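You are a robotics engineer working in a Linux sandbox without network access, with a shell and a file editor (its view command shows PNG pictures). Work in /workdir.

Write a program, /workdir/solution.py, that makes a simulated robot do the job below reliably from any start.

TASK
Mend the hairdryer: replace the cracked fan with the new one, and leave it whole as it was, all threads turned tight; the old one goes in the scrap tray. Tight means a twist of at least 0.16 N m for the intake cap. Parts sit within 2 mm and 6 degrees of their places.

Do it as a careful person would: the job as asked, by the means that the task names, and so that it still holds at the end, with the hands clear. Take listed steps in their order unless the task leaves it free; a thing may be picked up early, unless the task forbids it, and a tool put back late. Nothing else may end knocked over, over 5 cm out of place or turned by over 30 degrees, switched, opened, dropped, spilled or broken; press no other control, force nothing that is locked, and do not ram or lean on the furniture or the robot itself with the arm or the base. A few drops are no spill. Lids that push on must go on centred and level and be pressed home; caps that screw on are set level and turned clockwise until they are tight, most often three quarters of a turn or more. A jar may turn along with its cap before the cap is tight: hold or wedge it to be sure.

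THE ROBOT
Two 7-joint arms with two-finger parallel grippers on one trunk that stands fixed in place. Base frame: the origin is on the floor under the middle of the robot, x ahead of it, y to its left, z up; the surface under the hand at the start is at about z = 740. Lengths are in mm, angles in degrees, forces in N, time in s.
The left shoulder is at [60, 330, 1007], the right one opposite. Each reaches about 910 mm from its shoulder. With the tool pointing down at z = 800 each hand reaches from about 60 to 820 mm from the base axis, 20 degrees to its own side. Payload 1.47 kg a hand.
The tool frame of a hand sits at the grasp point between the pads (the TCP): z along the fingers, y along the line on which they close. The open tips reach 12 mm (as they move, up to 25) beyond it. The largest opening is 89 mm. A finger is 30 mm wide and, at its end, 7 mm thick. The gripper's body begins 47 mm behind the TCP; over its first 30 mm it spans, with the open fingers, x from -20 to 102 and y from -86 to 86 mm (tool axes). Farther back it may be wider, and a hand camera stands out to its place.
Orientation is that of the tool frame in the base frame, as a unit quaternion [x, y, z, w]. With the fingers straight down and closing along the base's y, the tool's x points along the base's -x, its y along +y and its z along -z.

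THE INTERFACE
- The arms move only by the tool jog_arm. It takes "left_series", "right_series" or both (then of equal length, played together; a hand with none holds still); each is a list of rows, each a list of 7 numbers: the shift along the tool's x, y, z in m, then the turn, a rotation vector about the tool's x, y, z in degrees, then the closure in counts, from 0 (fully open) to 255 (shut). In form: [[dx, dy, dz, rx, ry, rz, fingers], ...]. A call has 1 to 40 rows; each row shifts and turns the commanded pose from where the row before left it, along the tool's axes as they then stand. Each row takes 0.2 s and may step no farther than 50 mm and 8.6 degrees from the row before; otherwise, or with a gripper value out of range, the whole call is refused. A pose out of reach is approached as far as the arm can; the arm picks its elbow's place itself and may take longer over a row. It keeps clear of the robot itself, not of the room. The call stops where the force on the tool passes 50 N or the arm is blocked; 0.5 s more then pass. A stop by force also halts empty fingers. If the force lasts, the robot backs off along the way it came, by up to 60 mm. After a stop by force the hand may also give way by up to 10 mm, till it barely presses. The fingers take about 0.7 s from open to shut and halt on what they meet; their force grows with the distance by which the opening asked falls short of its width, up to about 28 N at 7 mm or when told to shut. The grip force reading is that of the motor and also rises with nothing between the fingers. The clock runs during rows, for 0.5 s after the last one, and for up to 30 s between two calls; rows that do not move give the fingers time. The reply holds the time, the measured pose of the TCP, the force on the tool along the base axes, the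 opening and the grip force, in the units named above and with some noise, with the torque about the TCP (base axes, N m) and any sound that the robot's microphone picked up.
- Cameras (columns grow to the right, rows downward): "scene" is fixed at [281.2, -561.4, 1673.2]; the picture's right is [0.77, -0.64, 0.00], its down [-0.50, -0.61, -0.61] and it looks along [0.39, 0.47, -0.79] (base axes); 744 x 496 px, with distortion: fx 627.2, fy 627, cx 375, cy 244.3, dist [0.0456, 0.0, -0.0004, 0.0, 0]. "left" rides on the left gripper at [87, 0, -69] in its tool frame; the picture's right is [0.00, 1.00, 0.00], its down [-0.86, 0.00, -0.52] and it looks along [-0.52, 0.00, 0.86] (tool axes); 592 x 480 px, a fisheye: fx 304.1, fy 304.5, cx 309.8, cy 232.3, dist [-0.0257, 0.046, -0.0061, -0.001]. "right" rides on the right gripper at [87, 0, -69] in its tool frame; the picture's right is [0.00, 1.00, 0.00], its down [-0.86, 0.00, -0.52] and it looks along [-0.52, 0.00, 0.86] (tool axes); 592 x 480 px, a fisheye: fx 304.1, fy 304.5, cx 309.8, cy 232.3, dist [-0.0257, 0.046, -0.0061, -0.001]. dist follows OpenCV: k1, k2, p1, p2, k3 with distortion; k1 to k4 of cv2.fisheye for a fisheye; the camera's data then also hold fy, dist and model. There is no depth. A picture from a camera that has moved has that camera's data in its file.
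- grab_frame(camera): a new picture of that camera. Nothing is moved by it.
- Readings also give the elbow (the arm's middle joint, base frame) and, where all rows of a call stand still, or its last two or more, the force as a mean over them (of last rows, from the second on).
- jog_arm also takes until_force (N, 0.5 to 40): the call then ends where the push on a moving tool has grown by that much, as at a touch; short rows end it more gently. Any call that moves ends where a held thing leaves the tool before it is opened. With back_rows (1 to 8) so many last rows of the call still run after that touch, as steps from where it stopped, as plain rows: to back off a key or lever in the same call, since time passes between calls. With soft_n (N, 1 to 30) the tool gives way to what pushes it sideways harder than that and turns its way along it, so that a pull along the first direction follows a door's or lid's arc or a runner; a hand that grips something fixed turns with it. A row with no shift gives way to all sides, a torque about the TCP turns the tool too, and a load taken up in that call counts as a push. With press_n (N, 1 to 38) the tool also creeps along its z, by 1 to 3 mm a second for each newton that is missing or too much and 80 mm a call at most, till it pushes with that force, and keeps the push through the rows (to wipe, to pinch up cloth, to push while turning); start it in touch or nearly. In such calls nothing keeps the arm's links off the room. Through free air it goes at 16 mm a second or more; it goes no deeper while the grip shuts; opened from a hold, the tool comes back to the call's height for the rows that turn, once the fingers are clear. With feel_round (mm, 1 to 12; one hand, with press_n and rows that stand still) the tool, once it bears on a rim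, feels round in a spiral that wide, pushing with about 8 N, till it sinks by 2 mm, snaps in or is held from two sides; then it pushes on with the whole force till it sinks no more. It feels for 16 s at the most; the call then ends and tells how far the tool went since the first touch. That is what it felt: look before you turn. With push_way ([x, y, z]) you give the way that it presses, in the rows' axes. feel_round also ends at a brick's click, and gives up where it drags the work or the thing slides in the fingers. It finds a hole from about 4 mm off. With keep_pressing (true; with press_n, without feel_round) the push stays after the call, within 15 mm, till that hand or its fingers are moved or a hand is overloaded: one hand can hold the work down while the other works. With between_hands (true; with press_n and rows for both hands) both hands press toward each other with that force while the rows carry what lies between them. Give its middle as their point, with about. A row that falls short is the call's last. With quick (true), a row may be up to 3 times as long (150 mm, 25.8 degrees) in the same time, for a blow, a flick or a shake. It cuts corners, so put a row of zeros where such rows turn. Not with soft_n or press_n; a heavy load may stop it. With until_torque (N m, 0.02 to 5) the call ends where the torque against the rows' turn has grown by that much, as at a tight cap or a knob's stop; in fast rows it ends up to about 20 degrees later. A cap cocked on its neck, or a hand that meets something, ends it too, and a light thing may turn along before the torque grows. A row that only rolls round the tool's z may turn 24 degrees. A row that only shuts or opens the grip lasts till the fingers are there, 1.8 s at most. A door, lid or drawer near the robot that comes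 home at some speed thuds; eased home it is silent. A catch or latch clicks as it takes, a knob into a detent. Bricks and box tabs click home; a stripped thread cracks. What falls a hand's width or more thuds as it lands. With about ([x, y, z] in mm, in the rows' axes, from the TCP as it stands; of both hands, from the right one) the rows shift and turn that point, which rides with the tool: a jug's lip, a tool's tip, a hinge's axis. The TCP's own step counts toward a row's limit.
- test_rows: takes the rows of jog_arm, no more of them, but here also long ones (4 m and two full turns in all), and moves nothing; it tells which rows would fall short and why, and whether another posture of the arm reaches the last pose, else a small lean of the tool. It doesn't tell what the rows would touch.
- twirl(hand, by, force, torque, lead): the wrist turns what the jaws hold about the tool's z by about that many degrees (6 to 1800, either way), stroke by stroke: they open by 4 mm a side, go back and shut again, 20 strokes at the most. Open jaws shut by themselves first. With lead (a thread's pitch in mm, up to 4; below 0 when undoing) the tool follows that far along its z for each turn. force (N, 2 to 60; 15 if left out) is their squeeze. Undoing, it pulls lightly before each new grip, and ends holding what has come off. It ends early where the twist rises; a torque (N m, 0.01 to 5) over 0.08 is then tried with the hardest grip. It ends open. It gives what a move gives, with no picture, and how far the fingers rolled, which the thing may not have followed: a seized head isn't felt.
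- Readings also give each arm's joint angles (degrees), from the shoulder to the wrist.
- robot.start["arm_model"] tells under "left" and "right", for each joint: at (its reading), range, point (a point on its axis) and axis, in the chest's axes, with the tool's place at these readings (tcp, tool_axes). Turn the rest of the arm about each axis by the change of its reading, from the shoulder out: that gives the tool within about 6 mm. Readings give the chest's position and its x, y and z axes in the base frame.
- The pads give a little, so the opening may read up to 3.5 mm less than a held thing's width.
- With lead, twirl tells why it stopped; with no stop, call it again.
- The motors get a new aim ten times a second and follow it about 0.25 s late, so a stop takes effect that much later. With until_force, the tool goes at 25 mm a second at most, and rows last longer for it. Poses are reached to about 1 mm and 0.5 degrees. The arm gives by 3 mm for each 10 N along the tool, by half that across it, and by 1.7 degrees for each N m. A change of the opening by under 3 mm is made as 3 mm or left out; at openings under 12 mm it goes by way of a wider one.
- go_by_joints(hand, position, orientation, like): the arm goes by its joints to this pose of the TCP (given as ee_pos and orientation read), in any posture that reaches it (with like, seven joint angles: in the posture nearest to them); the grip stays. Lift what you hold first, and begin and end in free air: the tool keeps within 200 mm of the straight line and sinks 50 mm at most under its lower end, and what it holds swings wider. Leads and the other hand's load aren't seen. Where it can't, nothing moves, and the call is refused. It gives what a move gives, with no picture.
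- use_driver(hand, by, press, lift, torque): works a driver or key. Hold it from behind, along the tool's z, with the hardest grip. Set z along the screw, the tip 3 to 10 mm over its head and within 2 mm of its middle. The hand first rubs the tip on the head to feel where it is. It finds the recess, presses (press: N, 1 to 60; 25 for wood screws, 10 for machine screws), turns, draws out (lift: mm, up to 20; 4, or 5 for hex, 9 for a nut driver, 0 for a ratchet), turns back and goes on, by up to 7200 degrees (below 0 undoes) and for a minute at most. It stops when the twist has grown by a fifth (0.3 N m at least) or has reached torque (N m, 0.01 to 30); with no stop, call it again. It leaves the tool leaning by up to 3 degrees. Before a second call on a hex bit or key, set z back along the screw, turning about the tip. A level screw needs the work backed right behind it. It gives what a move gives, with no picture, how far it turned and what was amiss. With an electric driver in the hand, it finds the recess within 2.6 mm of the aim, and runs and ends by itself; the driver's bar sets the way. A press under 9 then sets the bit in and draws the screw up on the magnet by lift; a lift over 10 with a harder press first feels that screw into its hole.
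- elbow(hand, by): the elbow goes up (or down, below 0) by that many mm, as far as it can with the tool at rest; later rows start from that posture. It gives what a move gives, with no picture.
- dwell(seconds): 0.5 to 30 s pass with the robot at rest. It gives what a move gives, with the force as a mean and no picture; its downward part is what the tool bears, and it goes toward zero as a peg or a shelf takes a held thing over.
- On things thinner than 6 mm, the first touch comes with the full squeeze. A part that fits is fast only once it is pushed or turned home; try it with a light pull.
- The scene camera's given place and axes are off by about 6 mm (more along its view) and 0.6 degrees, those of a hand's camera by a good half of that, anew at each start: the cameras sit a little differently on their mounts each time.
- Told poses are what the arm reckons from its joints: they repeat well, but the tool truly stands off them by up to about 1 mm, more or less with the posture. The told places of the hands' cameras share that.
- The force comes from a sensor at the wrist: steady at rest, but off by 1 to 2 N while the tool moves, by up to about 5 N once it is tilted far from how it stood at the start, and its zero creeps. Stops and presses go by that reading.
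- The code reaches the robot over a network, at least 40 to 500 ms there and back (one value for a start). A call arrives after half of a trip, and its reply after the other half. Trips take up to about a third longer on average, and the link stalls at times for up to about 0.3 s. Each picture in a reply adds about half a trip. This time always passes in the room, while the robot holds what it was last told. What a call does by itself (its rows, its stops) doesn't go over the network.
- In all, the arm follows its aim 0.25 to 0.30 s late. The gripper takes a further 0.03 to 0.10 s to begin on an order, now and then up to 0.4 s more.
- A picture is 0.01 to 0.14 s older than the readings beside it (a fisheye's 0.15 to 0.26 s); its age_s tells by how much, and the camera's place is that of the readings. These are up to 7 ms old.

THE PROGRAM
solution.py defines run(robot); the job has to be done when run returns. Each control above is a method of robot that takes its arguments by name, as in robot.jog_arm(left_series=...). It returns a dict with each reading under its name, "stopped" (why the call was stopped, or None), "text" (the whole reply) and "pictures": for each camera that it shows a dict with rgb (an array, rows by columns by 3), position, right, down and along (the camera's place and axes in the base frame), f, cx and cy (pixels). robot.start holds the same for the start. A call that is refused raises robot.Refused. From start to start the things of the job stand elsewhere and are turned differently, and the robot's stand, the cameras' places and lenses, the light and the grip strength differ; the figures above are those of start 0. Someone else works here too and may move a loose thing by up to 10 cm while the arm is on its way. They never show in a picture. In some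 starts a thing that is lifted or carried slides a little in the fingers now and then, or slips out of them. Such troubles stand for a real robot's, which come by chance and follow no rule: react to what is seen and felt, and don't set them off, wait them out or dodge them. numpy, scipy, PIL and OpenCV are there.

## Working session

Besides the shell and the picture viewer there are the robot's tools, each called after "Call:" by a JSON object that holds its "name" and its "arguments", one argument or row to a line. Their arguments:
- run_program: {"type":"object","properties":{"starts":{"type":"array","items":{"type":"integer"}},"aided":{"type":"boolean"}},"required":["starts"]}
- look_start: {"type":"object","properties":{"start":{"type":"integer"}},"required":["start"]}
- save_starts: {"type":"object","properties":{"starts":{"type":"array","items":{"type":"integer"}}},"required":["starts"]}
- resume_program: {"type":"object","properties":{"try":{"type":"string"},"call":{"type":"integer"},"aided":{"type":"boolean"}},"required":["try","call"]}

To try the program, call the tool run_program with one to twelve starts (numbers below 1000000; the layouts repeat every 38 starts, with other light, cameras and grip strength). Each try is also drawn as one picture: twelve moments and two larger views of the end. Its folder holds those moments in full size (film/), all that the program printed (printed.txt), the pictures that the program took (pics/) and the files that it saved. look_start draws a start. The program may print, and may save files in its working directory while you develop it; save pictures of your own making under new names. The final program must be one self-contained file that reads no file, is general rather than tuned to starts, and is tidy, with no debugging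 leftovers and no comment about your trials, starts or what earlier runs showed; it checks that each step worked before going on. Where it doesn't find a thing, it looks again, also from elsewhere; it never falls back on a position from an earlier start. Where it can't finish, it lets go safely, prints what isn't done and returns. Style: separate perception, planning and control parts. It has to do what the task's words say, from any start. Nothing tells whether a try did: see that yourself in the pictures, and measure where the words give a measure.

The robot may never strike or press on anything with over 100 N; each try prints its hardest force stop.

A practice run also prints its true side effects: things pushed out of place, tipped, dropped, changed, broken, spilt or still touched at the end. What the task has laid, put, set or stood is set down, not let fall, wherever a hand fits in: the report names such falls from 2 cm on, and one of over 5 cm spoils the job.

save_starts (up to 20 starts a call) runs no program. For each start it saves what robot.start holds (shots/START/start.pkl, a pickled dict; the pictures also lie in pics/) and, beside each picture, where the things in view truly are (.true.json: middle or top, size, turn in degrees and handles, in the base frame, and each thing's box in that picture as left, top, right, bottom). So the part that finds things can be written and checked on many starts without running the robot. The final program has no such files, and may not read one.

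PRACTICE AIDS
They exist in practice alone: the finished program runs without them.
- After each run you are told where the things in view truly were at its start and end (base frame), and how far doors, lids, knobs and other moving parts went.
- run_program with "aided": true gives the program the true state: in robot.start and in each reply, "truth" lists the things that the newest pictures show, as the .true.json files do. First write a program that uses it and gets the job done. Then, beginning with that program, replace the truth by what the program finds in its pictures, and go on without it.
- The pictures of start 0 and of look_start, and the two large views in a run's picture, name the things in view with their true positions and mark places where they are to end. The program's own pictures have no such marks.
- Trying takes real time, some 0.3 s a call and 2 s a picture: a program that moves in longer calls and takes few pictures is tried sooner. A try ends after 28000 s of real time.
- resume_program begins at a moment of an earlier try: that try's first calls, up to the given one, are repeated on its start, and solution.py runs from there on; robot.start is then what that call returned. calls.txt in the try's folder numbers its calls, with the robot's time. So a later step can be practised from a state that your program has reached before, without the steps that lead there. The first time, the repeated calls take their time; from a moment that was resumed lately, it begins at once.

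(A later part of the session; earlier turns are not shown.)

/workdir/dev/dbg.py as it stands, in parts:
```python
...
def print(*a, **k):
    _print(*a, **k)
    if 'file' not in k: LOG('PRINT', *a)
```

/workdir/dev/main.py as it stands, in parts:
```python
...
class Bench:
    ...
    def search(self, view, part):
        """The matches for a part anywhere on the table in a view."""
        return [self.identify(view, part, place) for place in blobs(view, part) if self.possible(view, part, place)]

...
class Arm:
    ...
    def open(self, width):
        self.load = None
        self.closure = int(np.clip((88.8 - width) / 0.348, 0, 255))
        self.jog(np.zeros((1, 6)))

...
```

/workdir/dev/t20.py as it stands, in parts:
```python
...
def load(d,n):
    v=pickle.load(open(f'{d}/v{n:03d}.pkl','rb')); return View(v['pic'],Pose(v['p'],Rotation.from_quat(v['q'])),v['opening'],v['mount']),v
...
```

Call:
{"name": "run_program", "arguments": {
  "starts": [134,135,136,137,138,139,140,141,142,143,144,145]
}}

```text
start 134: the program ran to its end; ended at 467 s after 196 calls; force stops 0; side effects: none; picture: runs/038_start134/film.png
truly, at the start (base frame, mm): new fan middle [585.0, 227.0, 751.0], turned 129.0 degrees; intake cap middle [655.0, 100.0, 901.0], turned -90.0 degrees; scrap top [675.0, -210.0, 744.0], turned -90.0 degrees; sediment cartridge middle [405.0, 100.0, 782.0], turned -101.0 degrees
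truly, at the end (base frame, mm): intake cap middle [655.0, 100.0, 901.0], turned 88.0 degrees; cracked fan middle [679.0, -210.0, 755.0], turned -132.0 degrees; scrap top [675.0, -210.0, 744.0], turned -90.0 degrees; scrap tray middle [675.0, -210.0, 754.0], turned -90.0 degrees; sediment cartridge middle [405.0, 100.0, 782.0], turned -101.0 degrees
The new fan is in, the cap is tight and the cracked fan is in the scrap tray.

start 135: the program ran to its end; ended at 482 s after 194 calls; force stops 0; side effects: none; picture: runs/038_start135/film.png
truly, at the start (base frame, mm): new fan middle [498.0, 76.0, 751.0], turned 73.0 degrees; intake cap middle [605.0, 100.0, 901.0], turned -90.0 degrees; scrap top [625.0, -210.0, 744.0], turned -90.0 degrees; sediment cartridge middle [355.0, 100.0, 782.0], turned -101.0 degrees
truly, at the end (base frame, mm): intake cap middle [605.0, 100.0, 901.0], turned 89.0 degrees; cracked fan middle [624.0, -209.0, 755.0], turned -132.0 degrees; scrap top [625.0, -210.0, 744.0], turned -90.0 degrees; scrap tray middle [625.0, -210.0, 754.0], turned -90.0 degrees; sediment cartridge middle [355.0, 100.0, 782.0], turned -101.0 degrees
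The new fan is in, the cap is tight and the cracked fan is in the scrap tray.

start 136: the program ran to its end; ended at 457 s after 179 calls; force stops 0; side effects: none; picture: runs/038_start136/film.png
truly, at the start (base frame, mm): new fan middle [525.0, 246.0, 751.0], turned -178.0 degrees; intake cap middle [605.0, 50.0, 901.0], turned -90.0 degrees; scrap top [625.0, -260.0, 744.0], turned -90.0 degrees; sediment cartridge middle [355.0, 50.0, 782.0], turned -101.0 degrees
truly, at the end (base frame, mm): intake cap middle [605.0, 50.0, 901.0], turned 90.0 degrees; cracked fan middle [629.0, -261.0, 755.0], turned -118.0 degrees; scrap top [625.0, -260.0, 744.0], turned -90.0 degrees; scrap tray middle [625.0, -260.0, 754.0], turned -90.0 degrees
The new fan is in, the cap is tight and the cracked fan is in the scrap tray.

start 137: the program ran to its end; ended at 502 s after 195 calls; force stops 0; side effects: none; picture: runs/038_start137/film.png
truly, at the start (base frame, mm): new fan middle [499.0, 259.0, 751.0], turned -53.0 degrees; intake cap middle [655.0, 100.0, 901.0], turned -90.0 degrees; scrap top [675.0, -210.0, 744.0], turned -90.0 degrees; sediment cartridge middle [405.0, 100.0, 782.0], turned -101.0 degrees
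truly, at the end (base frame, mm): intake cap middle [655.0, 100.0, 901.0], turned 81.0 degrees; cracked fan middle [680.0, -210.0, 755.0], turned -133.0 degrees; scrap top [675.0, -210.0, 744.0], turned -90.0 degrees; scrap tray middle [675.0, -210.0, 754.0], turned -90.0 degrees; sediment cartridge middle [405.0, 100.0, 782.0], turned -101.0 degrees
The new fan is in, the cap is tight and the cracked fan is in the scrap tray.

start 138: the program ran to its end; ended at 511 s after 178 calls; force stops 0; side effects: none; picture: runs/038_start138/film.png
truly, at the start (base frame, mm): new fan middle [625.0, 190.0, 751.0], turned 131.0 degrees; intake cap middle [605.0, 50.0, 901.0], turned -90.0 degrees; scrap top [625.0, -260.0, 744.0], turned -90.0 degrees; sediment cartridge middle [355.0, 50.0, 782.0], turned -101.0 degrees
truly, at the end (base frame, mm): intake cap middle [605.0, 50.0, 901.0], turned 90.0 degrees; cracked fan middle [629.0, -260.0, 755.0], turned -115.0 degrees; scrap top [625.0, -260.0, 744.0], turned -90.0 degrees; scrap tray middle [625.0, -260.0, 754.0], turned -90.0 degrees
The new fan is in, the cap is tight and the cracked fan is in the scrap tray.

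start 139: the program ran to its end; ended at 440 s after 176 calls; force stops 0; side effects: none; picture: runs/038_start139/film.png
truly, at the start (base frame, mm): new fan middle [487.0, 159.0, 751.0], turned 54.0 degrees; intake cap middle [605.0, 50.0, 901.0], turned -90.0 degrees; scrap top [625.0, -260.0, 744.0], turned -90.0 degrees; sediment cartridge middle [355.0, 50.0, 782.0], turned -101.0 degrees
truly, at the end (base frame, mm): intake cap middle [605.0, 50.0, 901.0], turned 90.0 degrees; cracked fan middle [630.0, -260.0, 755.0], turned -115.0 degrees; scrap top [625.0, -260.0, 744.0], turned -90.0 degrees; scrap tray middle [625.0, -260.0, 754.0], turned -90.0 degrees
The new fan is in, the cap is tight and the cracked fan is in the scrap tray.

start 140: the program ran to its end; ended at 516 s after 215 calls; force stops 0; side effects: none; picture: runs/038_start140/film.png
truly, at the start (base frame, mm): new fan middle [680.0, 147.0, 751.0], turned -62.0 degrees; intake cap middle [605.0, 50.0, 901.0], turned -90.0 degrees; scrap top [625.0, -260.0, 744.0], turned -90.0 degrees; sediment cartridge middle [355.0, 50.0, 782.0], turned -101.0 degrees
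truly, at the end (base frame, mm): intake cap middle [605.0, 50.0, 901.0], turned 84.0 degrees; cracked fan middle [630.0, -261.0, 755.0], turned -118.0 degrees; scrap top [625.0, -260.0, 744.0], turned -90.0 degrees; scrap tray middle [625.0, -260.0, 754.0], turned -90.0 degrees
Trying again: the intake cap has moved.
The new fan is in, the cap is tight and the cracked fan is in the scrap tray.

start 141: the program ran to its end; ended at 441 s after 181 calls; force stops 0; side effects: none; picture: runs/038_start141/film.png
truly, at the start (base frame, mm): new fan middle [468.0, 205.0, 751.0], turned -62.0 degrees; intake cap middle [605.0, 0.0, 901.0], turned -90.0 degrees; scrap top [625.0, -310.0, 744.0], turned -90.0 degrees; sediment cartridge middle [355.0, 0.0, 782.0], turned -101.0 degrees
truly, at the end (base frame, mm): intake cap middle [605.0, 0.0, 901.0], turned 89.0 degrees; cracked fan middle [630.0, -311.0, 755.0], turned -119.0 degrees; scrap top [625.0, -310.0, 744.0], turned -90.0 degrees; scrap tray middle [625.0, -310.0, 754.0], turned -90.0 degrees
The new fan is in, the cap is tight and the cracked fan is in the scrap tray.

start 142: the program ran to its end; ended at 476 s after 193 calls; force stops 0; side effects: none; picture: runs/038_start142/film.png
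truly, at the start (base frame, mm): new fan middle [683.0, 68.0, 751.0], turned 170.0 degrees; intake cap middle [605.0, -50.0, 901.0], turned -90.0 degrees; scrap top [625.0, -360.0, 744.0], turned -90.0 degrees; sediment cartridge middle [355.0, -50.0, 782.0], turned -101.0 degrees
truly, at the end (base frame, mm): new fan middle [605.0, -50.0, 890.0], turned -86.0 degrees; fan guard middle [605.0, -50.0, 900.0], turned -90.0 degrees; lint screen middle [605.0, -49.0, 910.0], turned -90.0 degrees; air filter middle [605.0, -49.0, 922.0], turned -90.0 degrees; intake cap middle [605.0, -50.0, 901.0], turned -91.0 degrees; cracked fan middle [630.0, -360.0, 755.0], turned -106.0 degrees; scrap top [625.0, -360.0, 744.0], turned -90.0 degrees; scrap tray middle [625.0, -360.0, 754.0], turned -90.0 degrees
The new fan is in, the cap is tight and the cracked fan is in the scrap tray.

start 143: the program ran to its end; ended at 468 s after 194 calls; force stops 0; side effects: none; picture: runs/038_start143/film.png
truly, at the start (base frame, mm): new fan middle [521.0, 67.0, 751.0], turned -46.0 degrees; intake cap middle [655.0, 50.0, 901.0], turned -90.0 degrees; scrap top [675.0, -260.0, 744.0], turned -90.0 degrees; sediment cartridge middle [405.0, 50.0, 782.0], turned -101.0 degrees
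truly, at the end (base frame, mm): intake cap middle [655.0, 50.0, 901.0], turned 89.0 degrees; cracked fan middle [679.0, -261.0, 755.0], turned -140.0 degrees; scrap top [675.0, -260.0, 744.0], turned -90.0 degrees; scrap tray middle [675.0, -260.0, 754.0], turned -90.0 degrees
The new fan is in, the cap is tight and the cracked fan is in the scrap tray.

start 144: the program ran to its end; ended at 448 s after 179 calls; force stops 0; side effects: none; picture: runs/038_start144/film.png
truly, at the start (base frame, mm): new fan middle [628.0, 138.0, 751.0], turned -177.0 degrees; intake cap middle [605.0, 0.0, 901.0], turned -90.0 degrees; scrap top [625.0, -310.0, 744.0], turned -90.0 degrees; sediment cartridge middle [355.0, 0.0, 782.0], turned -101.0 degrees
truly, at the end (base frame, mm): intake cap middle [605.0, 0.0, 901.0], turned 90.0 degrees; cracked fan middle [629.0, -314.0, 755.0], turned -118.0 degrees; scrap top [625.0, -310.0, 744.0], turned -90.0 degrees; scrap tray middle [625.0, -310.0, 754.0], turned -90.0 degrees
The new fan is in, the cap is tight and the cracked fan is in the scrap tray.

start 145: the program ran to its end; ended at 567 s after 217 calls; force stops 0; side effects: none; picture: runs/038_start145/film.png
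truly, at the start (base frame, mm): new fan middle [597.0, 219.0, 751.0], turned -142.0 degrees; intake cap middle [655.0, 100.0, 901.0], turned -90.0 degrees; scrap top [675.0, -210.0, 744.0], turned -90.0 degrees; sediment cartridge middle [405.0, 100.0, 782.0], turned -101.0 degrees
truly, at the end (base frame, mm): intake cap middle [655.0, 100.0, 901.0], turned 29.0 degrees; cracked fan middle [674.0, -210.0, 755.0], turned -134.0 degrees; scrap top [675.0, -210.0, 744.0], turned -90.0 degrees; scrap tray middle [675.0, -210.0, 754.0], turned -90.0 degrees; sediment cartridge middle [405.0, 100.0, 782.0], turned -101.0 degrees
Trying again: the intake cap slipped out of the fingers.
The new fan is in, the cap is tight and the cracked fan is in the scrap tray.
```

```bash
cd /workdir && tail -32 runs/038_start145/calls.txt | tr '\n' ';'; ls runs/038_start145 runs/038_start145/pics | tail -8
cat > solution.py <<'EOF'
import numpy as np
def run(robot):
    h='left'
    def jog(rows): return robot.jog_arm(left_series=rows)
    def rec(r,tag):
        g=robot.grab_frame(camera=h)
        T=[(t['name'],t.get('centre'),t['yaw'],t.get('tilt'),t.get('foot_top_z')) for t in g['truth'] if t['name'] in ('intake cap',)]
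        print(tag,r['left_ee_pos'],r['left_opening'],r['left_moment'],T,r.get('heard',''))
    r=jog([[0]*6+[255]]*3); rec(r,'start')
    for k in range(4):
        r=jog([[0,0,0,0,0,3,255]]+[[0]*6+[255]]*2); rec(r,'cw')
    for k in range(10):
        r=jog([[0,0,0,0,0,-4,255]]+[[0]*6+[255]]*2); rec(r,'ccw')
EOF
```

```text
186 453.4 s grab_frame;187 455.7 s jog_arm;188 457.5 s jog_arm;189 457.8 s grab_frame;190 462.1 s jog_arm;191 462.3 s grab_frame;192 465.5 s jog_arm;193 465.8 s grab_frame;194 468.0 s jog_arm;195 468.2 s grab_frame;196 470.2 s jog_arm;197 476.3 s jog_arm;198 534.9 s twirl;199 536.1 s jog_arm;200 537.8 s jog_arm;201 539.8 s jog_arm;202 541.2 s jog_arm;203 542.6 s jog_arm;204 544.0 s jog_arm;205 545.4 s jog_arm;206 546.8 s jog_arm;207 548.2 s jog_arm;208 549.6 s jog_arm;209 551.0 s jog_arm;210 552.4 s jog_arm;211 553.8 s jog_arm;212 555.2 s jog_arm;213 557.4 s jog_arm;214 559.6 s jog_arm;215 559.9 s grab_frame;216 563.2 s jog_arm;217 566.5 s jog_arm;225_left.json
225_left.png
227_left.json
227_left.png
229_left.json
229_left.png
250_left.json
250_left.png
```

Call:
{"name": "resume_program", "arguments": {
  "try": "038_start145",
  "call": 212,
  "aided": true
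}}

```text
start 145: the program ran to its end; ended at 583 s after 30 calls; force stops 0; side effects: hd lid is still touched; picture: runs/039_start145/film.png
truly, at the start (base frame, mm): new fan middle [597.0, 219.0, 751.0], turned -142.0 degrees; intake cap middle [655.0, 100.0, 901.0], turned -90.0 degrees; scrap top [675.0, -210.0, 744.0], turned -90.0 degrees; sediment cartridge middle [405.0, 100.0, 782.0], turned -101.0 degrees
truly, at the end (base frame, mm): intake cap middle [655.0, 100.0, 901.0], turned 68.0 degrees; cracked fan middle [674.0, -210.0, 755.0], turned -134.0 degrees; scrap top [675.0, -210.0, 744.0], turned -90.0 degrees; sediment cartridge middle [405.0, 100.0, 782.0], turned -101.0 degrees; leaflet middle [942.0, 251.0, 873.0], turned -106.0 degrees; scrap tray middle [675.0, -210.0, 754.0], turned -90.0 degrees
start [655.1, 100.8, 920.0] 56.3 [-0.01, -0.02, -0.01] [('intake cap', [655.0, 100.0, 901.0], 29.0, 0, [865.0, 937.0])] 
cw [655.5, 101.4, 920.0] 56.8 [0.03, 0.08, 0.74] [('intake cap', [655.0, 100.0, 901.0], 29.0, 0, [865.0, 937.0])] 
cw [656.4, 102.7, 920.0] 56.8 [0.05, 0.02, 0.71] [('intake cap', [655.0, 100.0, 901.0], 29.0, 0, [865.0, 937.0])] 
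cw [655.6, 101.4, 919.9] 56.8 [0.02, -0.04, 0.51] [('intake cap', [655.0, 100.0, 901.0], 29.0, 0, [865.0, 937.0])] 
cw [656.4, 102.2, 920.2] 56.8 [0.0, 0.0, 0.51] [('intake cap', [655.0, 100.0, 901.0], 29.0, 0, [865.0, 937.0])] 
ccw [656.3, 102.3, 920.2] 56.8 [0.02, 0.05, -0.28] [('intake cap', [655.0, 100.0, 901.0], 31.0, 0, [865.0, 937.0])] 
ccw [656.1, 102.3, 920.3] 56.8 [-0.01, 0.07, -0.28] [('intake cap', [655.0, 100.0, 901.0], 35.0, 0, [865.0, 937.0])] 
ccw [656.0, 102.4, 920.3] 56.8 [0.0, 0.08, -0.25] [('intake cap', [655.0, 100.0, 901.0], 39.0, 0, [865.0, 937.0])] 
ccw [655.9, 102.3, 920.3] 56.8 [0.01, 0.1, -0.19] [('intake cap', [655.0, 100.0, 901.0], 44.0, 0, [865.0, 937.0])] 
ccw [655.8, 102.4, 920.3] 56.8 [-0.05, 0.09, -0.14] [('intake cap', [655.0, 100.0, 901.0], 48.0, 0, [865.0, 937.0])] 
ccw [655.6, 102.4, 920.3] 56.8 [-0.02, 0.08, -0.1] [('intake cap', [655.0, 100.0, 901.0], 52.0, 0, [865.0, 937.0])] 
ccw [655.5, 102.5, 920.4] 56.8 [0.0, 0.09, -0.06] [('intake cap', [655.0, 100.0, 901.0], 56.0, 0, [865.0, 937.0])] 
ccw [655.5, 102.7, 920.5] 56.8 [-0.04, 0.07, -0.03] [('intake cap', [655.0, 100.0, 901.0], 60.0, 0, [865.0, 937.0])] 
ccw [655.4, 102.7, 920.5] 56.8 [-0.01, 0.08, -0.02] [('intake cap', [655.0, 100.0, 901.0], 64.0, 0, [865.0, 937.0])] 
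ccw [655.3, 102.7, 920.6] 56.8 [-0.05, 0.05, -0.04] [('intake cap', [655.0, 100.0, 901.0], 68.0, 0, [865.0, 937.0])]
```

```bash
cd /workdir && cp dev/final_candidate1.py solution.py && md5sum solution.py
```

```text
a751c5ede58a7759e3c0e532baef8d5a  solution.py
```

Call:
{"name": "run_program", "arguments": {
  "starts": [146,147,148,149,150,151,152,153,154,155,156,157]
}}

```text
start 146: the program ran to its end; ended at 507 s after 180 calls; force stops 0; side effects: none; picture: runs/040_start146/film.png
truly, at the start (base frame, mm): new fan middle [549.0, 228.0, 751.0], turned -172.0 degrees; intake cap middle [605.0, 50.0, 901.0], turned -90.0 degrees; scrap top [625.0, -260.0, 744.0], turned -90.0 degrees; sediment cartridge middle [355.0, 50.0, 782.0], turned -101.0 degrees
truly, at the end (base frame, mm): intake cap middle [605.0, 50.0, 901.0], turned 90.0 degrees; cracked fan middle [629.0, -260.0, 755.0], turned -117.0 degrees; scrap top [625.0, -260.0, 744.0], turned -90.0 degrees; scrap tray middle [625.0, -260.0, 754.0], turned -90.0 degrees
The new fan is in, the cap is tight and the cracked fan is in the scrap tray.

start 147: the program ran to its end; ended at 474 s after 197 calls; force stops 0; side effects: none; picture: runs/040_start147/film.png
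truly, at the start (base frame, mm): new fan middle [622.0, 248.0, 751.0], turned 108.0 degrees; intake cap middle [655.0, 100.0, 901.0], turned -90.0 degrees; scrap top [675.0, -210.0, 744.0], turned -90.0 degrees; sediment cartridge middle [405.0, 100.0, 782.0], turned -101.0 degrees
truly, at the end (base frame, mm): intake cap middle [655.0, 100.0, 901.0], turned 82.0 degrees; cracked fan middle [675.0, -209.0, 755.0], turned -133.0 degrees; scrap top [675.0, -210.0, 744.0], turned -90.0 degrees; scrap tray middle [675.0, -210.0, 754.0], turned -90.0 degrees; sediment cartridge middle [405.0, 100.0, 782.0], turned -101.0 degrees
The new fan is in, the cap is tight and the cracked fan is in the scrap tray.

start 148: the program ran to its end; ended at 504 s after 197 calls; force stops 0; side effects: none; picture: runs/040_start148/film.png
truly, at the start (base frame, mm): new fan middle [705.0, 285.0, 751.0], turned 171.0 degrees; intake cap middle [655.0, 50.0, 901.0], turned -90.0 degrees; scrap top [675.0, -260.0, 744.0], turned -90.0 degrees; sediment cartridge middle [405.0, 50.0, 782.0], turned -101.0 degrees
truly, at the end (base frame, mm): intake cap middle [655.0, 50.0, 901.0], turned 90.0 degrees; cracked fan middle [675.0, -260.0, 755.0], turned -132.0 degrees; scrap top [675.0, -260.0, 744.0], turned -90.0 degrees; scrap tray middle [675.0, -260.0, 754.0], turned -90.0 degrees
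The new fan is in, the cap is tight and the cracked fan is in the scrap tray.

start 149: the program ran to its end; ended at 518 s after 189 calls; force stops 0; side effects: none; picture: runs/040_start149/film.png
truly, at the start (base frame, mm): new fan middle [537.0, 201.0, 751.0], turned 68.0 degrees; intake cap middle [605.0, 0.0, 901.0], turned -90.0 degrees; scrap top [625.0, -310.0, 744.0], turned -90.0 degrees; sediment cartridge middle [355.0, 0.0, 782.0], turned -101.0 degrees
truly, at the end (base frame, mm): intake cap middle [605.0, 0.0, 901.0], turned 89.0 degrees; cracked fan middle [628.0, -309.0, 755.0], turned -118.0 degrees; scrap top [625.0, -310.0, 744.0], turned -90.0 degrees; scrap tray middle [625.0, -310.0, 754.0], turned -90.0 degrees
Trying again: the new fan has moved.
The new fan is in, the cap is tight and the cracked fan is in the scrap tray.

start 150: the program ran to its end; ended at 559 s after 198 calls; force stops 0; side effects: none; picture: runs/040_start150/film.png
truly, at the start (base frame, mm): new fan middle [481.0, 182.0, 751.0], turned 158.0 degrees; intake cap middle [655.0, 50.0, 901.0], turned -90.0 degrees; scrap top [675.0, -260.0, 744.0], turned -90.0 degrees; sediment cartridge middle [405.0, 50.0, 782.0], turned -101.0 degrees
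truly, at the end (base frame, mm): intake cap middle [655.0, 50.0, 901.0], turned 89.0 degrees; cracked fan middle [680.0, -260.0, 755.0], turned -132.0 degrees; scrap top [675.0, -260.0, 744.0], turned -90.0 degrees; scrap tray middle [675.0, -260.0, 754.0], turned -90.0 degrees
The new fan is in, the cap is tight and the cracked fan is in the scrap tray.

start 151: the program ran to its end; ended at 481 s after 176 calls; force stops 0; side effects: none; picture: runs/040_start151/film.png
truly, at the start (base frame, mm): new fan middle [509.0, 206.0, 751.0], turned 125.0 degrees; intake cap middle [605.0, 50.0, 901.0], turned -90.0 degrees; scrap top [625.0, -260.0, 744.0], turned -90.0 degrees; sediment cartridge middle [355.0, 50.0, 782.0], turned -101.0 degrees
truly, at the end (base frame, mm): intake cap middle [605.0, 50.0, 901.0], turned 89.0 degrees; cracked fan middle [629.0, -260.0, 755.0], turned -118.0 degrees; scrap top [625.0, -260.0, 744.0], turned -90.0 degrees; scrap tray middle [625.0, -260.0, 754.0], turned -90.0 degrees
The new fan is in, the cap is tight and the cracked fan is in the scrap tray.

start 152: the program ran to its end; ended at 449 s after 175 calls; force stops 0; side effects: none; picture: runs/040_start152/film.png
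truly, at the start (base frame, mm): new fan middle [567.0, 68.0, 751.0], turned 18.0 degrees; intake cap middle [655.0, -50.0, 901.0], turned -90.0 degrees; scrap top [675.0, -360.0, 744.0], turned -90.0 degrees; sediment cartridge middle [405.0, -50.0, 782.0], turned -101.0 degrees
truly, at the end (base frame, mm): new fan middle [655.0, -50.0, 890.0], turned 20.0 degrees; intake cap middle [655.0, -50.0, 901.0], turned -97.0 degrees; cracked fan middle [680.0, -360.0, 755.0], turned -119.0 degrees; scrap top [675.0, -360.0, 744.0], turned -90.0 degrees; scrap tray middle [675.0, -360.0, 754.0], turned -90.0 degrees
The new fan is in, the cap is tight and the cracked fan is in the scrap tray.

start 153: the program ran to its end; ended at 444 s after 177 calls; force stops 0; side effects: none; picture: runs/040_start153/film.png
truly, at the start (base frame, mm): new fan middle [686.0, 171.0, 751.0], turned 172.0 degrees; intake cap middle [605.0, 50.0, 901.0], turned -90.0 degrees; scrap top [625.0, -260.0, 744.0], turned -90.0 degrees; sediment cartridge middle [355.0, 50.0, 782.0], turned -101.0 degrees
truly, at the end (base frame, mm): intake cap middle [605.0, 50.0, 901.0], turned 92.0 degrees; cracked fan middle [630.0, -261.0, 755.0], turned -117.0 degrees; scrap top [625.0, -260.0, 744.0], turned -90.0 degrees; scrap tray middle [625.0, -260.0, 754.0], turned -90.0 degrees
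The new fan is in, the cap is tight and the cracked fan is in the scrap tray.

start 154: the program ran to its end; ended at 525 s after 196 calls; force stops 0; side effects: none; picture: runs/040_start154/film.png
truly, at the start (base frame, mm): new fan middle [524.0, 99.0, 751.0], turned 132.0 degrees; intake cap middle [655.0, 100.0, 901.0], turned -90.0 degrees; scrap top [675.0, -210.0, 744.0], turned -90.0 degrees; sediment cartridge middle [405.0, 100.0, 782.0], turned -101.0 degrees
truly, at the end (base frame, mm): intake cap middle [655.0, 100.0, 901.0], turned 88.0 degrees; cracked fan middle [680.0, -210.0, 755.0], turned -130.0 degrees; scrap top [675.0, -210.0, 744.0], turned -90.0 degrees; scrap tray middle [675.0, -210.0, 754.0], turned -90.0 degrees; sediment cartridge middle [405.0, 100.0, 782.0], turned -101.0 degrees
The new fan is in, the cap is tight and the cracked fan is in the scrap tray.

start 155: the program ran to its end; ended at 662 s after 268 calls; force stops 0; side effects: none; picture: runs/040_start155/film.png
truly, at the start (base frame, mm): new fan middle [552.0, 177.0, 751.0], turned -26.0 degrees; intake cap middle [655.0, 100.0, 901.0], turned -90.0 degrees; scrap top [675.0, -210.0, 744.0], turned -90.0 degrees; sediment cartridge middle [405.0, 100.0, 782.0], turned -101.0 degrees
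truly, at the end (base frame, mm): intake cap middle [655.0, 100.0, 901.0], turned 73.0 degrees; cracked fan middle [675.0, -210.0, 755.0], turned -141.0 degrees; scrap top [675.0, -210.0, 744.0], turned -90.0 degrees; scrap tray middle [675.0, -210.0, 754.0], turned -90.0 degrees; sediment cartridge middle [405.0, 100.0, 782.0], turned -101.0 degrees
Trying again: the new fan slipped out of the fingers.
Trying again: the new fan stopped 4 mm short of its place.
Trying again: the intake cap slipped out of the fingers.
The new fan is in, the cap is tight and the cracked fan is in the scrap tray.

start 156: the program ran to its end; ended at 459 s after 179 calls; force stops 0; side effects: none; picture: runs/040_start156/film.png
truly, at the start (base frame, mm): new fan middle [506.0, 72.0, 751.0], turned -85.0 degrees; intake cap middle [655.0, -50.0, 901.0], turned -90.0 degrees; scrap top [675.0, -360.0, 744.0], turned -90.0 degrees; sediment cartridge middle [405.0, -50.0, 782.0], turned -101.0 degrees
truly, at the end (base frame, mm): new fan middle [655.0, -50.0, 890.0], turned -102.0 degrees; intake cap middle [655.0, -50.0, 901.0], turned -91.0 degrees; cracked fan middle [680.0, -365.0, 755.0], turned -104.0 degrees; scrap top [675.0, -360.0, 744.0], turned -90.0 degrees; scrap tray middle [675.0, -360.0, 754.0], turned -90.0 degrees
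The new fan is in, the cap is tight and the cracked fan is in the scrap tray.

start 157: the program ran to its end; ended at 445 s after 179 calls; force stops 0; side effects: none; picture: runs/040_start157/film.png
truly, at the start (base frame, mm): new fan middle [595.0, 208.0, 751.0], turned -23.0 degrees; intake cap middle [605.0, 50.0, 901.0], turned -90.0 degrees; scrap top [625.0, -260.0, 744.0], turned -90.0 degrees; sediment cartridge middle [355.0, 50.0, 782.0], turned -101.0 degrees
truly, at the end (base frame, mm): intake cap middle [605.0, 50.0, 901.0], turned 88.0 degrees; cracked fan middle [630.0, -261.0, 755.0], turned -118.0 degrees; scrap top [625.0, -260.0, 744.0], turned -90.0 degrees; scrap tray middle [625.0, -260.0, 754.0], turned -90.0 degrees
The new fan is in, the cap is tight and the cracked fan is in the scrap tray.
```

Call:
{"name": "run_program", "arguments": {
  "starts": [158,159,160,161,162,163,164,165,166,167,168,169]
}}

```text
start 158: the program ran to its end; ended at 503 s after 189 calls; force stops 0; side effects: none; picture: runs/041_start158/film.png
truly, at the start (base frame, mm): new fan middle [584.0, 357.0, 751.0], turned -61.0 degrees; intake cap middle [655.0, 150.0, 901.0], turned -90.0 degrees; scrap top [675.0, -160.0, 744.0], turned -90.0 degrees; sediment cartridge middle [405.0, 150.0, 782.0], turned -101.0 degrees
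truly, at the end (base frame, mm): intake cap middle [655.0, 150.0, 901.0], turned 73.0 degrees; cracked fan middle [678.0, -160.0, 755.0], turned -133.0 degrees; scrap top [675.0, -160.0, 744.0], turned -90.0 degrees; sediment cartridge middle [405.0, 150.0, 782.0], turned -101.0 degrees; scrap tray middle [675.0, -160.0, 754.0], turned -90.0 degrees
The new fan is in, the cap is tight and the cracked fan is in the scrap tray.

start 159: the program ran to its end; ended at 510 s after 176 calls; force stops 0; side effects: none; picture: runs/041_start159/film.png
truly, at the start (base frame, mm): new fan middle [642.0, 198.0, 751.0], turned 118.0 degrees; intake cap middle [605.0, 0.0, 901.0], turned -90.0 degrees; scrap top [625.0, -310.0, 744.0], turned -90.0 degrees; sediment cartridge middle [355.0, 0.0, 782.0], turned -101.0 degrees
truly, at the end (base frame, mm): intake cap middle [605.0, 0.0, 901.0], turned 90.0 degrees; cracked fan middle [625.0, -311.0, 755.0], turned -119.0 degrees; scrap top [625.0, -310.0, 744.0], turned -90.0 degrees; scrap tray middle [625.0, -310.0, 754.0], turned -90.0 degrees
The new fan is in, the cap is tight and the cracked fan is in the scrap tray.

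start 160: the program ran to its end; ended at 529 s after 210 calls; force stops 0; side effects: none; picture: runs/041_start160/film.png
truly, at the start (base frame, mm): new fan middle [527.0, 229.0, 751.0], turned 138.0 degrees; intake cap middle [655.0, 100.0, 901.0], turned -90.0 degrees; scrap top [675.0, -210.0, 744.0], turned -90.0 degrees; sediment cartridge middle [405.0, 100.0, 782.0], turned -101.0 degrees
truly, at the end (base frame, mm): intake cap middle [655.0, 100.0, 901.0], turned 88.0 degrees; cracked fan middle [679.0, -210.0, 755.0], turned 104.0 degrees; scrap top [675.0, -210.0, 744.0], turned -90.0 degrees; scrap tray middle [675.0, -210.0, 754.0], turned -90.0 degrees; sediment cartridge middle [405.0, 100.0, 782.0], turned -101.0 degrees
Trying again: the cracked fan has moved.
The new fan is in, the cap is tight and the cracked fan is in the scrap tray.

start 161: the program ran to its end; ended at 549 s after 210 calls; force stops 0; side effects: none; picture: runs/041_start161/film.png
truly, at the start (base frame, mm): new fan middle [639.0, 241.0, 751.0], turned -157.0 degrees; intake cap middle [655.0, 100.0, 901.0], turned -90.0 degrees; scrap top [675.0, -210.0, 744.0], turned -90.0 degrees; sediment cartridge middle [405.0, 100.0, 782.0], turned -101.0 degrees
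truly, at the end (base frame, mm): intake cap middle [655.0, 100.0, 901.0], turned 83.0 degrees; cracked fan middle [679.0, -209.0, 755.0], turned -125.0 degrees; scrap top [675.0, -210.0, 744.0], turned -90.0 degrees; scrap tray middle [675.0, -210.0, 754.0], turned -90.0 degrees; sediment cartridge middle [405.0, 100.0, 782.0], turned -101.0 degrees
Trying again: the cracked fan has moved.
The new fan is in, the cap is tight and the cracked fan is in the scrap tray.

start 162: the program ran to its end; ended at 533 s after 214 calls; force stops 0; side effects: none; picture: runs/041_start162/film.png
truly, at the start (base frame, mm): new fan middle [512.0, 239.0, 751.0], turned -170.0 degrees; intake cap middle [655.0, 100.0, 901.0], turned -90.0 degrees; scrap top [675.0, -210.0, 744.0], turned -90.0 degrees; sediment cartridge middle [405.0, 100.0, 782.0], turned -101.0 degrees
truly, at the end (base frame, mm): intake cap middle [655.0, 100.0, 901.0], turned 83.0 degrees; cracked fan middle [680.0, -210.0, 755.0], turned -133.0 degrees; scrap top [675.0, -210.0, 744.0], turned -90.0 degrees; scrap tray middle [675.0, -210.0, 754.0], turned -90.0 degrees; sediment cartridge middle [405.0, 100.0, 782.0], turned -101.0 degrees
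Trying again: the new fan slipped out of the fingers.
The new fan is in, the cap is tight and the cracked fan is in the scrap tray.

start 163: the program ran to its end; ended at 518 s after 195 calls; force stops 0; side effects: none; picture: runs/041_start163/film.png
truly, at the start (base frame, mm): new fan middle [559.0, 4.0, 751.0], turned -120.0 degrees; intake cap middle [655.0, -50.0, 901.0], turned -90.0 degrees; scrap top [675.0, -360.0, 744.0], turned -90.0 degrees; sediment cartridge middle [405.0, -50.0, 782.0], turned -101.0 degrees
truly, at the end (base frame, mm): new fan middle [655.0, -50.0, 890.0], turned -154.0 degrees; intake cap middle [655.0, -50.0, 901.0], turned -70.0 degrees; cracked fan middle [680.0, -365.0, 755.0], turned -119.0 degrees; scrap top [675.0, -360.0, 744.0], turned -90.0 degrees; scrap tray middle [675.0, -360.0, 754.0], turned -90.0 degrees
Trying again: something is in the way under the intake cap.
The new fan is in, the cap is tight and the cracked fan is in the scrap tray.

start 164: the program ran to its end; ended at 475 s after 194 calls; force stops 0; side effects: none; picture: runs/041_start164/film.png
truly, at the start (base frame, mm): new fan middle [530.0, 155.0, 751.0], turned -168.0 degrees; intake cap middle [655.0, 50.0, 901.0], turned -90.0 degrees; scrap top [675.0, -260.0, 744.0], turned -90.0 degrees; sediment cartridge middle [405.0, 50.0, 782.0], turned -101.0 degrees
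truly, at the end (base frame, mm): intake cap middle [655.0, 50.0, 901.0], turned 89.0 degrees; cracked fan middle [679.0, -256.0, 755.0], turned -131.0 degrees; scrap top [675.0, -260.0, 744.0], turned -90.0 degrees; scrap tray middle [675.0, -260.0, 754.0], turned -90.0 degrees
The new fan is in, the cap is tight and the cracked fan is in the scrap tray.

start 165: the program ran to its end; ended at 500 s after 195 calls; force stops 0; side effects: none; picture: runs/041_start165/film.png
truly, at the start (base frame, mm): new fan middle [611.0, 256.0, 751.0], turned 7.0 degrees; intake cap middle [655.0, 100.0, 901.0], turned -90.0 degrees; scrap top [675.0, -210.0, 744.0], turned -90.0 degrees; sediment cartridge middle [405.0, 100.0, 782.0], turned -101.0 degrees
truly, at the end (base frame, mm): intake cap middle [655.0, 100.0, 901.0], turned 88.0 degrees; cracked fan middle [681.0, -210.0, 755.0], turned -132.0 degrees; scrap top [675.0, -210.0, 744.0], turned -90.0 degrees; scrap tray middle [675.0, -210.0, 754.0], turned -90.0 degrees; sediment cartridge middle [405.0, 100.0, 782.0], turned -101.0 degrees
The new fan is in, the cap is tight and the cracked fan is in the scrap tray.

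start 166: the program ran to its end; ended at 505 s after 198 calls; force stops 0; side effects: none; picture: runs/041_start166/film.png
truly, at the start (base frame, mm): new fan middle [552.0, 385.0, 751.0], turned -13.0 degrees; intake cap middle [605.0, 150.0, 901.0], turned -90.0 degrees; scrap top [625.0, -160.0, 744.0], turned -90.0 degrees; sediment cartridge middle [355.0, 150.0, 782.0], turned -101.0 degrees
truly, at the end (base frame, mm): intake cap middle [605.0, 150.0, 901.0], turned 82.0 degrees; cracked fan middle [629.0, -160.0, 755.0], turned -136.0 degrees; scrap top [625.0, -160.0, 744.0], turned -90.0 degrees; sediment cartridge middle [355.0, 150.0, 782.0], turned -101.0 degrees; scrap tray middle [625.0, -160.0, 754.0], turned -90.0 degrees
The new fan is in, the cap is tight and the cracked fan is in the scrap tray.

start 167: the program ran to its end; ended at 486 s after 190 calls; force stops 0; side effects: none; picture: runs/041_start167/film.png
truly, at the start (base frame, mm): new fan middle [584.0, 191.0, 751.0], turned -55.0 degrees; intake cap middle [655.0, 100.0, 901.0], turned -90.0 degrees; scrap top [675.0, -210.0, 744.0], turned -90.0 degrees; sediment cartridge middle [405.0, 100.0, 782.0], turned -101.0 degrees
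truly, at the end (base frame, mm): intake cap middle [655.0, 100.0, 901.0], turned 89.0 degrees; cracked fan middle [681.0, -211.0, 755.0], turned -110.0 degrees; scrap top [675.0, -210.0, 744.0], turned -90.0 degrees; scrap tray middle [675.0, -210.0, 754.0], turned -90.0 degrees; sediment cartridge middle [405.0, 100.0, 782.0], turned -101.0 degrees
Trying again: the cracked fan slipped out of the fingers.
The new fan is in, the cap is tight and the cracked fan is in the scrap tray.

start 168: the program ran to its end; ended at 477 s after 197 calls; force stops 0; side effects: none; picture: runs/041_start168/film.png
truly, at the start (base frame, mm): new fan middle [514.0, 86.0, 751.0], turned 173.0 degrees; intake cap middle [655.0, 50.0, 901.0], turned -90.0 degrees; scrap top [675.0, -260.0, 744.0], turned -90.0 degrees; sediment cartridge middle [405.0, 50.0, 782.0], turned -101.0 degrees
truly, at the end (base frame, mm): intake cap middle [655.0, 50.0, 901.0], turned 90.0 degrees; cracked fan middle [680.0, -260.0, 755.0], turned -132.0 degrees; scrap top [675.0, -260.0, 744.0], turned -90.0 degrees; scrap tray middle [675.0, -260.0, 754.0], turned -90.0 degrees
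The new fan is in, the cap is tight and the cracked fan is in the scrap tray.

start 169: the program ran to its end; ended at 573 s after 221 calls; force stops 0; side effects: none; picture: runs/041_start169/film.png
truly, at the start (base frame, mm): new fan middle [663.0, 261.0, 751.0], turned 1.0 degrees; intake cap middle [605.0, 50.0, 901.0], turned -90.0 degrees; scrap top [625.0, -260.0, 744.0], turned -90.0 degrees; sediment cartridge middle [355.0, 50.0, 782.0], turned -101.0 degrees
truly, at the end (base frame, mm): intake cap middle [605.0, 50.0, 901.0], turned 94.0 degrees; cracked fan middle [625.0, -261.0, 755.0], turned -118.0 degrees; scrap top [625.0, -260.0, 744.0], turned -90.0 degrees; scrap tray middle [625.0, -260.0, 754.0], turned -90.0 degrees
Trying again: the new fan slipped out of the fingers.
Trying again: the new fan slipped out of the fingers.
The new fan is in, the cap is tight and the cracked fan is in the scrap tray.
```

```bash
cd /workdir/runs/041_start163 && ls pics | grep png | tr '\n' ' '; grep -n -v jog_arm calls.txt | sed -n 1,40p | tr '\n' ';'; python - <<'EOF'
import glob,json,cv2,numpy as np
F=sorted(glob.glob('pics/*.png'))
F=[f for f in F if not f.split('/')[1].startswith('000')][8:14]
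ims=[]
for f in F:
    j=json.load(open(f[:-3]+'json')); print(f,np.round(j['position']))
    im=cv2.resize(cv2.imread(f),None,fx=.7,fy=.7,interpolation=cv2.INTER_AREA); cv2.putText(im,f[5:-4],(5,20),0,.6,(0,255,255),2); ims.append(im)
cv2.imwrite('/tmp/m.png',np.vstack([np.hstack(ims[:3]),np.hstack(ims[3:])]))
EOF
```

```text
000_left.png 000_right.png 000_scene.png 009_left.png 012_left.png 014_left.png 018_left.png 025_right.png 027_right.png 030_right.png 034_right.png 044_right.png 052_right.png 056_right.png 064_right.png 070_right.png 074_right.png 076_right.png 079_right.png 082_right.png 084_right.png 090_right.png 096_right.png 102_right.png 106_right.png 111_right.png 116_right.png 122_right.png 125_right.png 131_right.png 136_right.png 139_right.png 141_right.png 144_right.png 146_right.png 148_right.png 151_right.png 159_right.png 164_right.png 166_right.png 168_right.png 172_right.png 175_right.png 177_right.png 179_right.png 186_right.png 191_right.png 194_right.png 196_right.png 199_right.png 202_right.png 205_right.png 207_right.png 225_right.png 3:3 9.0 s elbow;7:7 17.2 s grab_frame;9:9 21.9 s grab_frame;11:11 25.6 s grab_frame;14:14 30.6 s grab_frame;16:16 35.3 s elbow;19:19 40.4 s grab_frame;21:21 45.0 s grab_frame;23:23 48.6 s grab_frame;26:26 53.8 s grab_frame;33:33 72.7 s grab_frame;37:37 140.4 s twirl;39:39 147.4 s grab_frame;42:42 154.9 s grab_frame;46:46 162.9 s dwell;49:49 168.4 s grab_frame;54:54 177.5 s grab_frame;57:57 181.0 s grab_frame;59:59 186.7 s grab_frame;61:61 192.7 s grab_frame;64:64 197.4 s grab_frame;66:66 199.9 s grab_frame;71:71 209.6 s grab_frame;76:76 219.9 s grab_frame;81:81 235.5 s grab_frame;84:84 243.6 s grab_frame;89:89 253.3 s grab_frame;93:93 261.1 s grab_frame;98:98 272.7 s grab_frame;101:101 280.8 s grab_frame;106:106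 290.3 s grab_frame;111:111 301.4 s grab_frame;113:113 306.9 s grab_frame;115:115 311.0 s grab_frame;118:118 314.9 s grab_frame;120:120 319.2 s grab_frame;122:122 322.4 s grab_frame;124:124 325.1 s grab_frame;132:132 338.0 s grab_frame;136:136 346.5 s grab_frame;pics/044_right.png [ 574.  -20. 1057.]
pics/052_right.png [ 570.  -49. 1070.]
pics/056_right.png [ 452. -170.  896.]
pics/064_right.png [ 429. -348.  896.]
pics/070_right.png [ 429. -348.  948.]
pics/074_right.png [ 429. -347.  956.]
```

View /tmp/m.png

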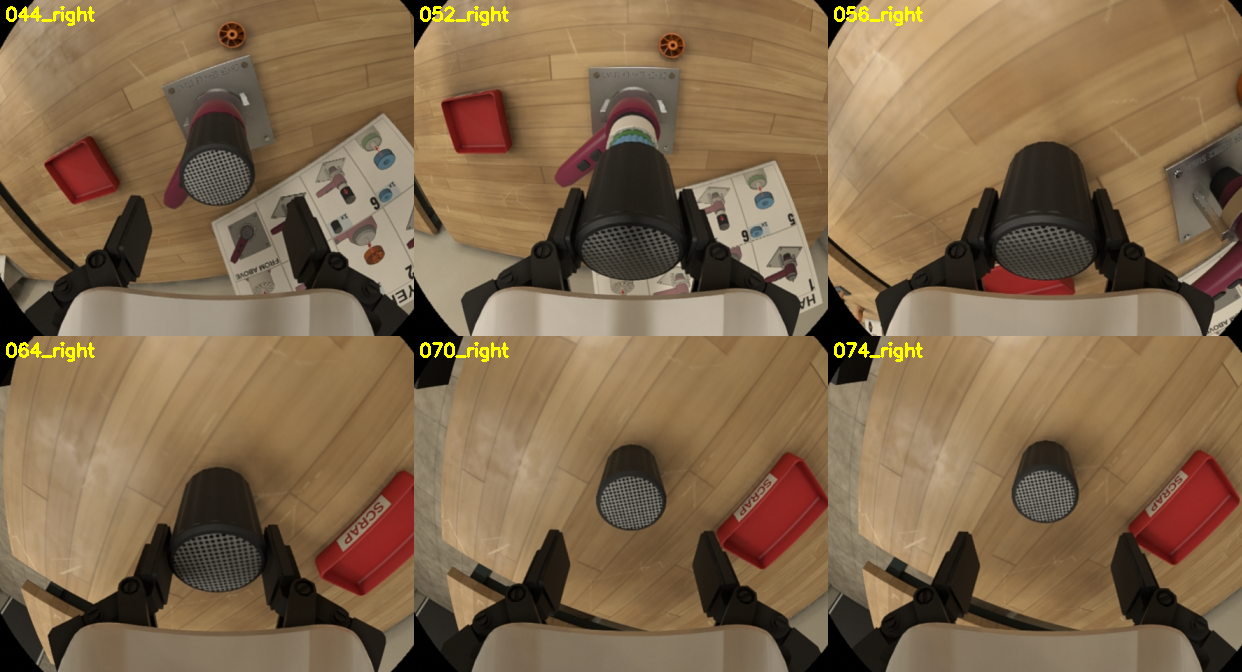

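```bash
cd /workdir && sed -n 40,47p runs/041_start163/calls.txt; cat runs/0{19,20,21,22,23,34,37}_*/log.txt | grep "set down" | python -c "
import sys,re,collections,numpy as np
D=collections.defaultdict(list)
for l in sys.stdin:
    m=re.search(r'set down (.*?) \[(.*?)\] (\d+)',l)
    if m.group(3)=='0': D[m.group(1)].append(float(m.group(2).split()[2]))
for k,v in D.items(): v=np.sort(v); print(k,len(v),v[:3],np.median(v),v[-6:])
"
cat > solution.py <<'EOF'
import numpy as np
def run(robot):
    h='right'
    def rec(r,tag): print(tag,r[h+'_ee_pos'],r[h+'_wrist_force'],r[h+'_moment'],np.round(r[h+'_joint angles']),r['stopped'])
    rec(robot.start,'start')
    r=robot.jog_arm(right_series=[[0,0,.0025,0,0,0,255]]*14+[[0]*6+[255]]*2,until_force=3); rec(r,'feel'); print(r['text'][:600])
    r=robot.jog_arm(right_series=[[0]*6+[255]]*3); rec(r,'rest')
    r=robot.jog_arm(right_series=[[0,0,.0025,0,0,0,255]]*12+[[0]*6+[255]]*2,until_force=3); rec(r,'feel')
    r=robot.jog_arm(right_series=[[0]*6+[255]]*3); rec(r,'rest')
    r=robot.jog_arm(right_series=[[0,0,.0025,0,0,0,255]]*4+[[0]*6+[255]]*2,until_force=3); rec(r,'feel')
    r=robot.jog_arm(right_series=[[0]*6+[255]]*3); rec(r,'rest')
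EOF
```

```text
40 152.5 s jog_arm
41 154.5 s jog_arm
42 154.9 s grab_frame
43 156.8 s jog_arm
44 158.7 s jog_arm
45 160.5 s jog_arm
46 162.9 s dwell
47 166.3 s jog_armTraceback (most recent call last):
  File "<string>", line 6, in <module>
    if m.group(3)=='0': D[m.group(1)].append(float(m.group(2).split()[2]))
       ^^^^^^^
AttributeError: 'NoneType' object has no attribute 'group'
```

Call:
{"name": "resume_program", "arguments": {
  "try": "041_start163",
  "call": 44
}}

```text
start 163: the program ran to its end; ended at 167 s after 6 calls; force stops 0; side effects: hd lid is still touched; picture: runs/042_start163/film.png
truly, at the start (base frame, mm): new fan middle [559.0, 4.0, 751.0], turned -120.0 degrees; intake cap middle [655.0, -50.0, 901.0], turned -90.0 degrees; scrap top [675.0, -360.0, 744.0], turned -90.0 degrees; sediment cartridge middle [405.0, -50.0, 782.0], turned -101.0 degrees
truly, at the end (base frame, mm): new fan middle [559.0, 4.0, 751.0], turned -120.0 degrees; fan guard middle [655.0, -50.0, 900.0], turned -90.0 degrees; lint screen middle [655.0, -50.0, 910.0], turned -90.0 degrees; air filter middle [655.0, -50.0, 922.0], turned -90.0 degrees; intake cap middle [525.0, -215.0, 776.0], turned -110.0 degrees; scrap top [675.0, -360.0, 744.0], turned -90.0 degrees; sediment cartridge middle [405.0, -50.0, 782.0], turned -101.0 degrees; scrap tray middle [675.0, -360.0, 754.0], turned -90.0 degrees
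start [526.2, -215.3, 813.8] [-0.3, 0.0, 0.7] [0.0, -0.06, 0.01] [   0.   16.   14.  125.   -5.   40. -131.] stopped in row 5 (right hand): the force on the tool changed by as much as was asked; the commanded pose now lies on the row's line, as far along as the tool got
feel [525.8, -215.3, 813.8] [-0.3, 0.0, 0.8] [-0.03, -0.04, 0.01] [   0.   16.   14.  125.   -5.   40. -131.] stopped in row 2 (right hand): the force on the tool changed by as much as was asked; the commanded pose now lies on the row's line, as far along as the tool got
t: 160.0
left_ee_pos: [479.8, 420.5, 1030.0]
left_orientation: [-0.48, 0.877, -0.001, -0.002]
left_wrist_force: [0.2, 0.0, 0.0]
left_moment: [0.0, 0.03, 0.01]
left_opening: 88.8
left_grasp_force: 0.1
left_joint angles: [43.0, -15.3, -49.5, 116.4, -11.9, 74.1, -124.7]
left_elbow: [55.1, 390.0, 1299.0]
right_ee_pos: [525.8, -215.3, 813.8]
right_orientation: [0.27, 0.963, 0.002, -0.003]
right_wrist_force: [-0.3, 0.0, 0.8]
right_moment: [-0.03, -0.04, 0.01]
right_opening: 56.0
right_grasp_force: 25.6
right_joint angles: [0.0, 15.6, 14.0, 125.4, -5.3, 39.8, -131.3]
right_elbow: [188.1, -317.2, 1276
rest [525.7, -215.3, 813.8] [-0.2, 0.0, 0.2] [0.0, -0.03, 0.01] [   0.   16.   14.  125.   -5.   40. -131.] None
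feel [526.0, -215.3, 813.8] [-0.4, 0.2, 0.4] [-0.04, -0.05, 0.02] [  -0.   16.   14.  125.   -5.   40. -131.] stopped in row 2 (right hand): the force on the tool changed by as much as was asked; the commanded pose now lies on the row's line, as far along as the tool got
rest [525.0, -215.3, 813.9] [-0.3, 0.2, 0.1] [-0.03, -0.04, 0.02] [  -0.   15.   14.  126.   -5.   40. -131.] None
feel [525.2, -215.2, 813.9] [-0.6, 0.2, 1.0] [-0.05, -0.04, 0.01] [  -0.   16.   14.  126.   -5.   40. -131.] stopped in row 3 (right hand): the force on the tool changed by as much as was asked; the commanded pose now lies on the row's line, as far along as the tool got
rest [525.3, -215.2, 814.0] [-0.4, 0.2, 0.5] [-0.04, -0.04, 0.02] [  -0.   16.   14.  126.   -5.   40. -131.] None
```

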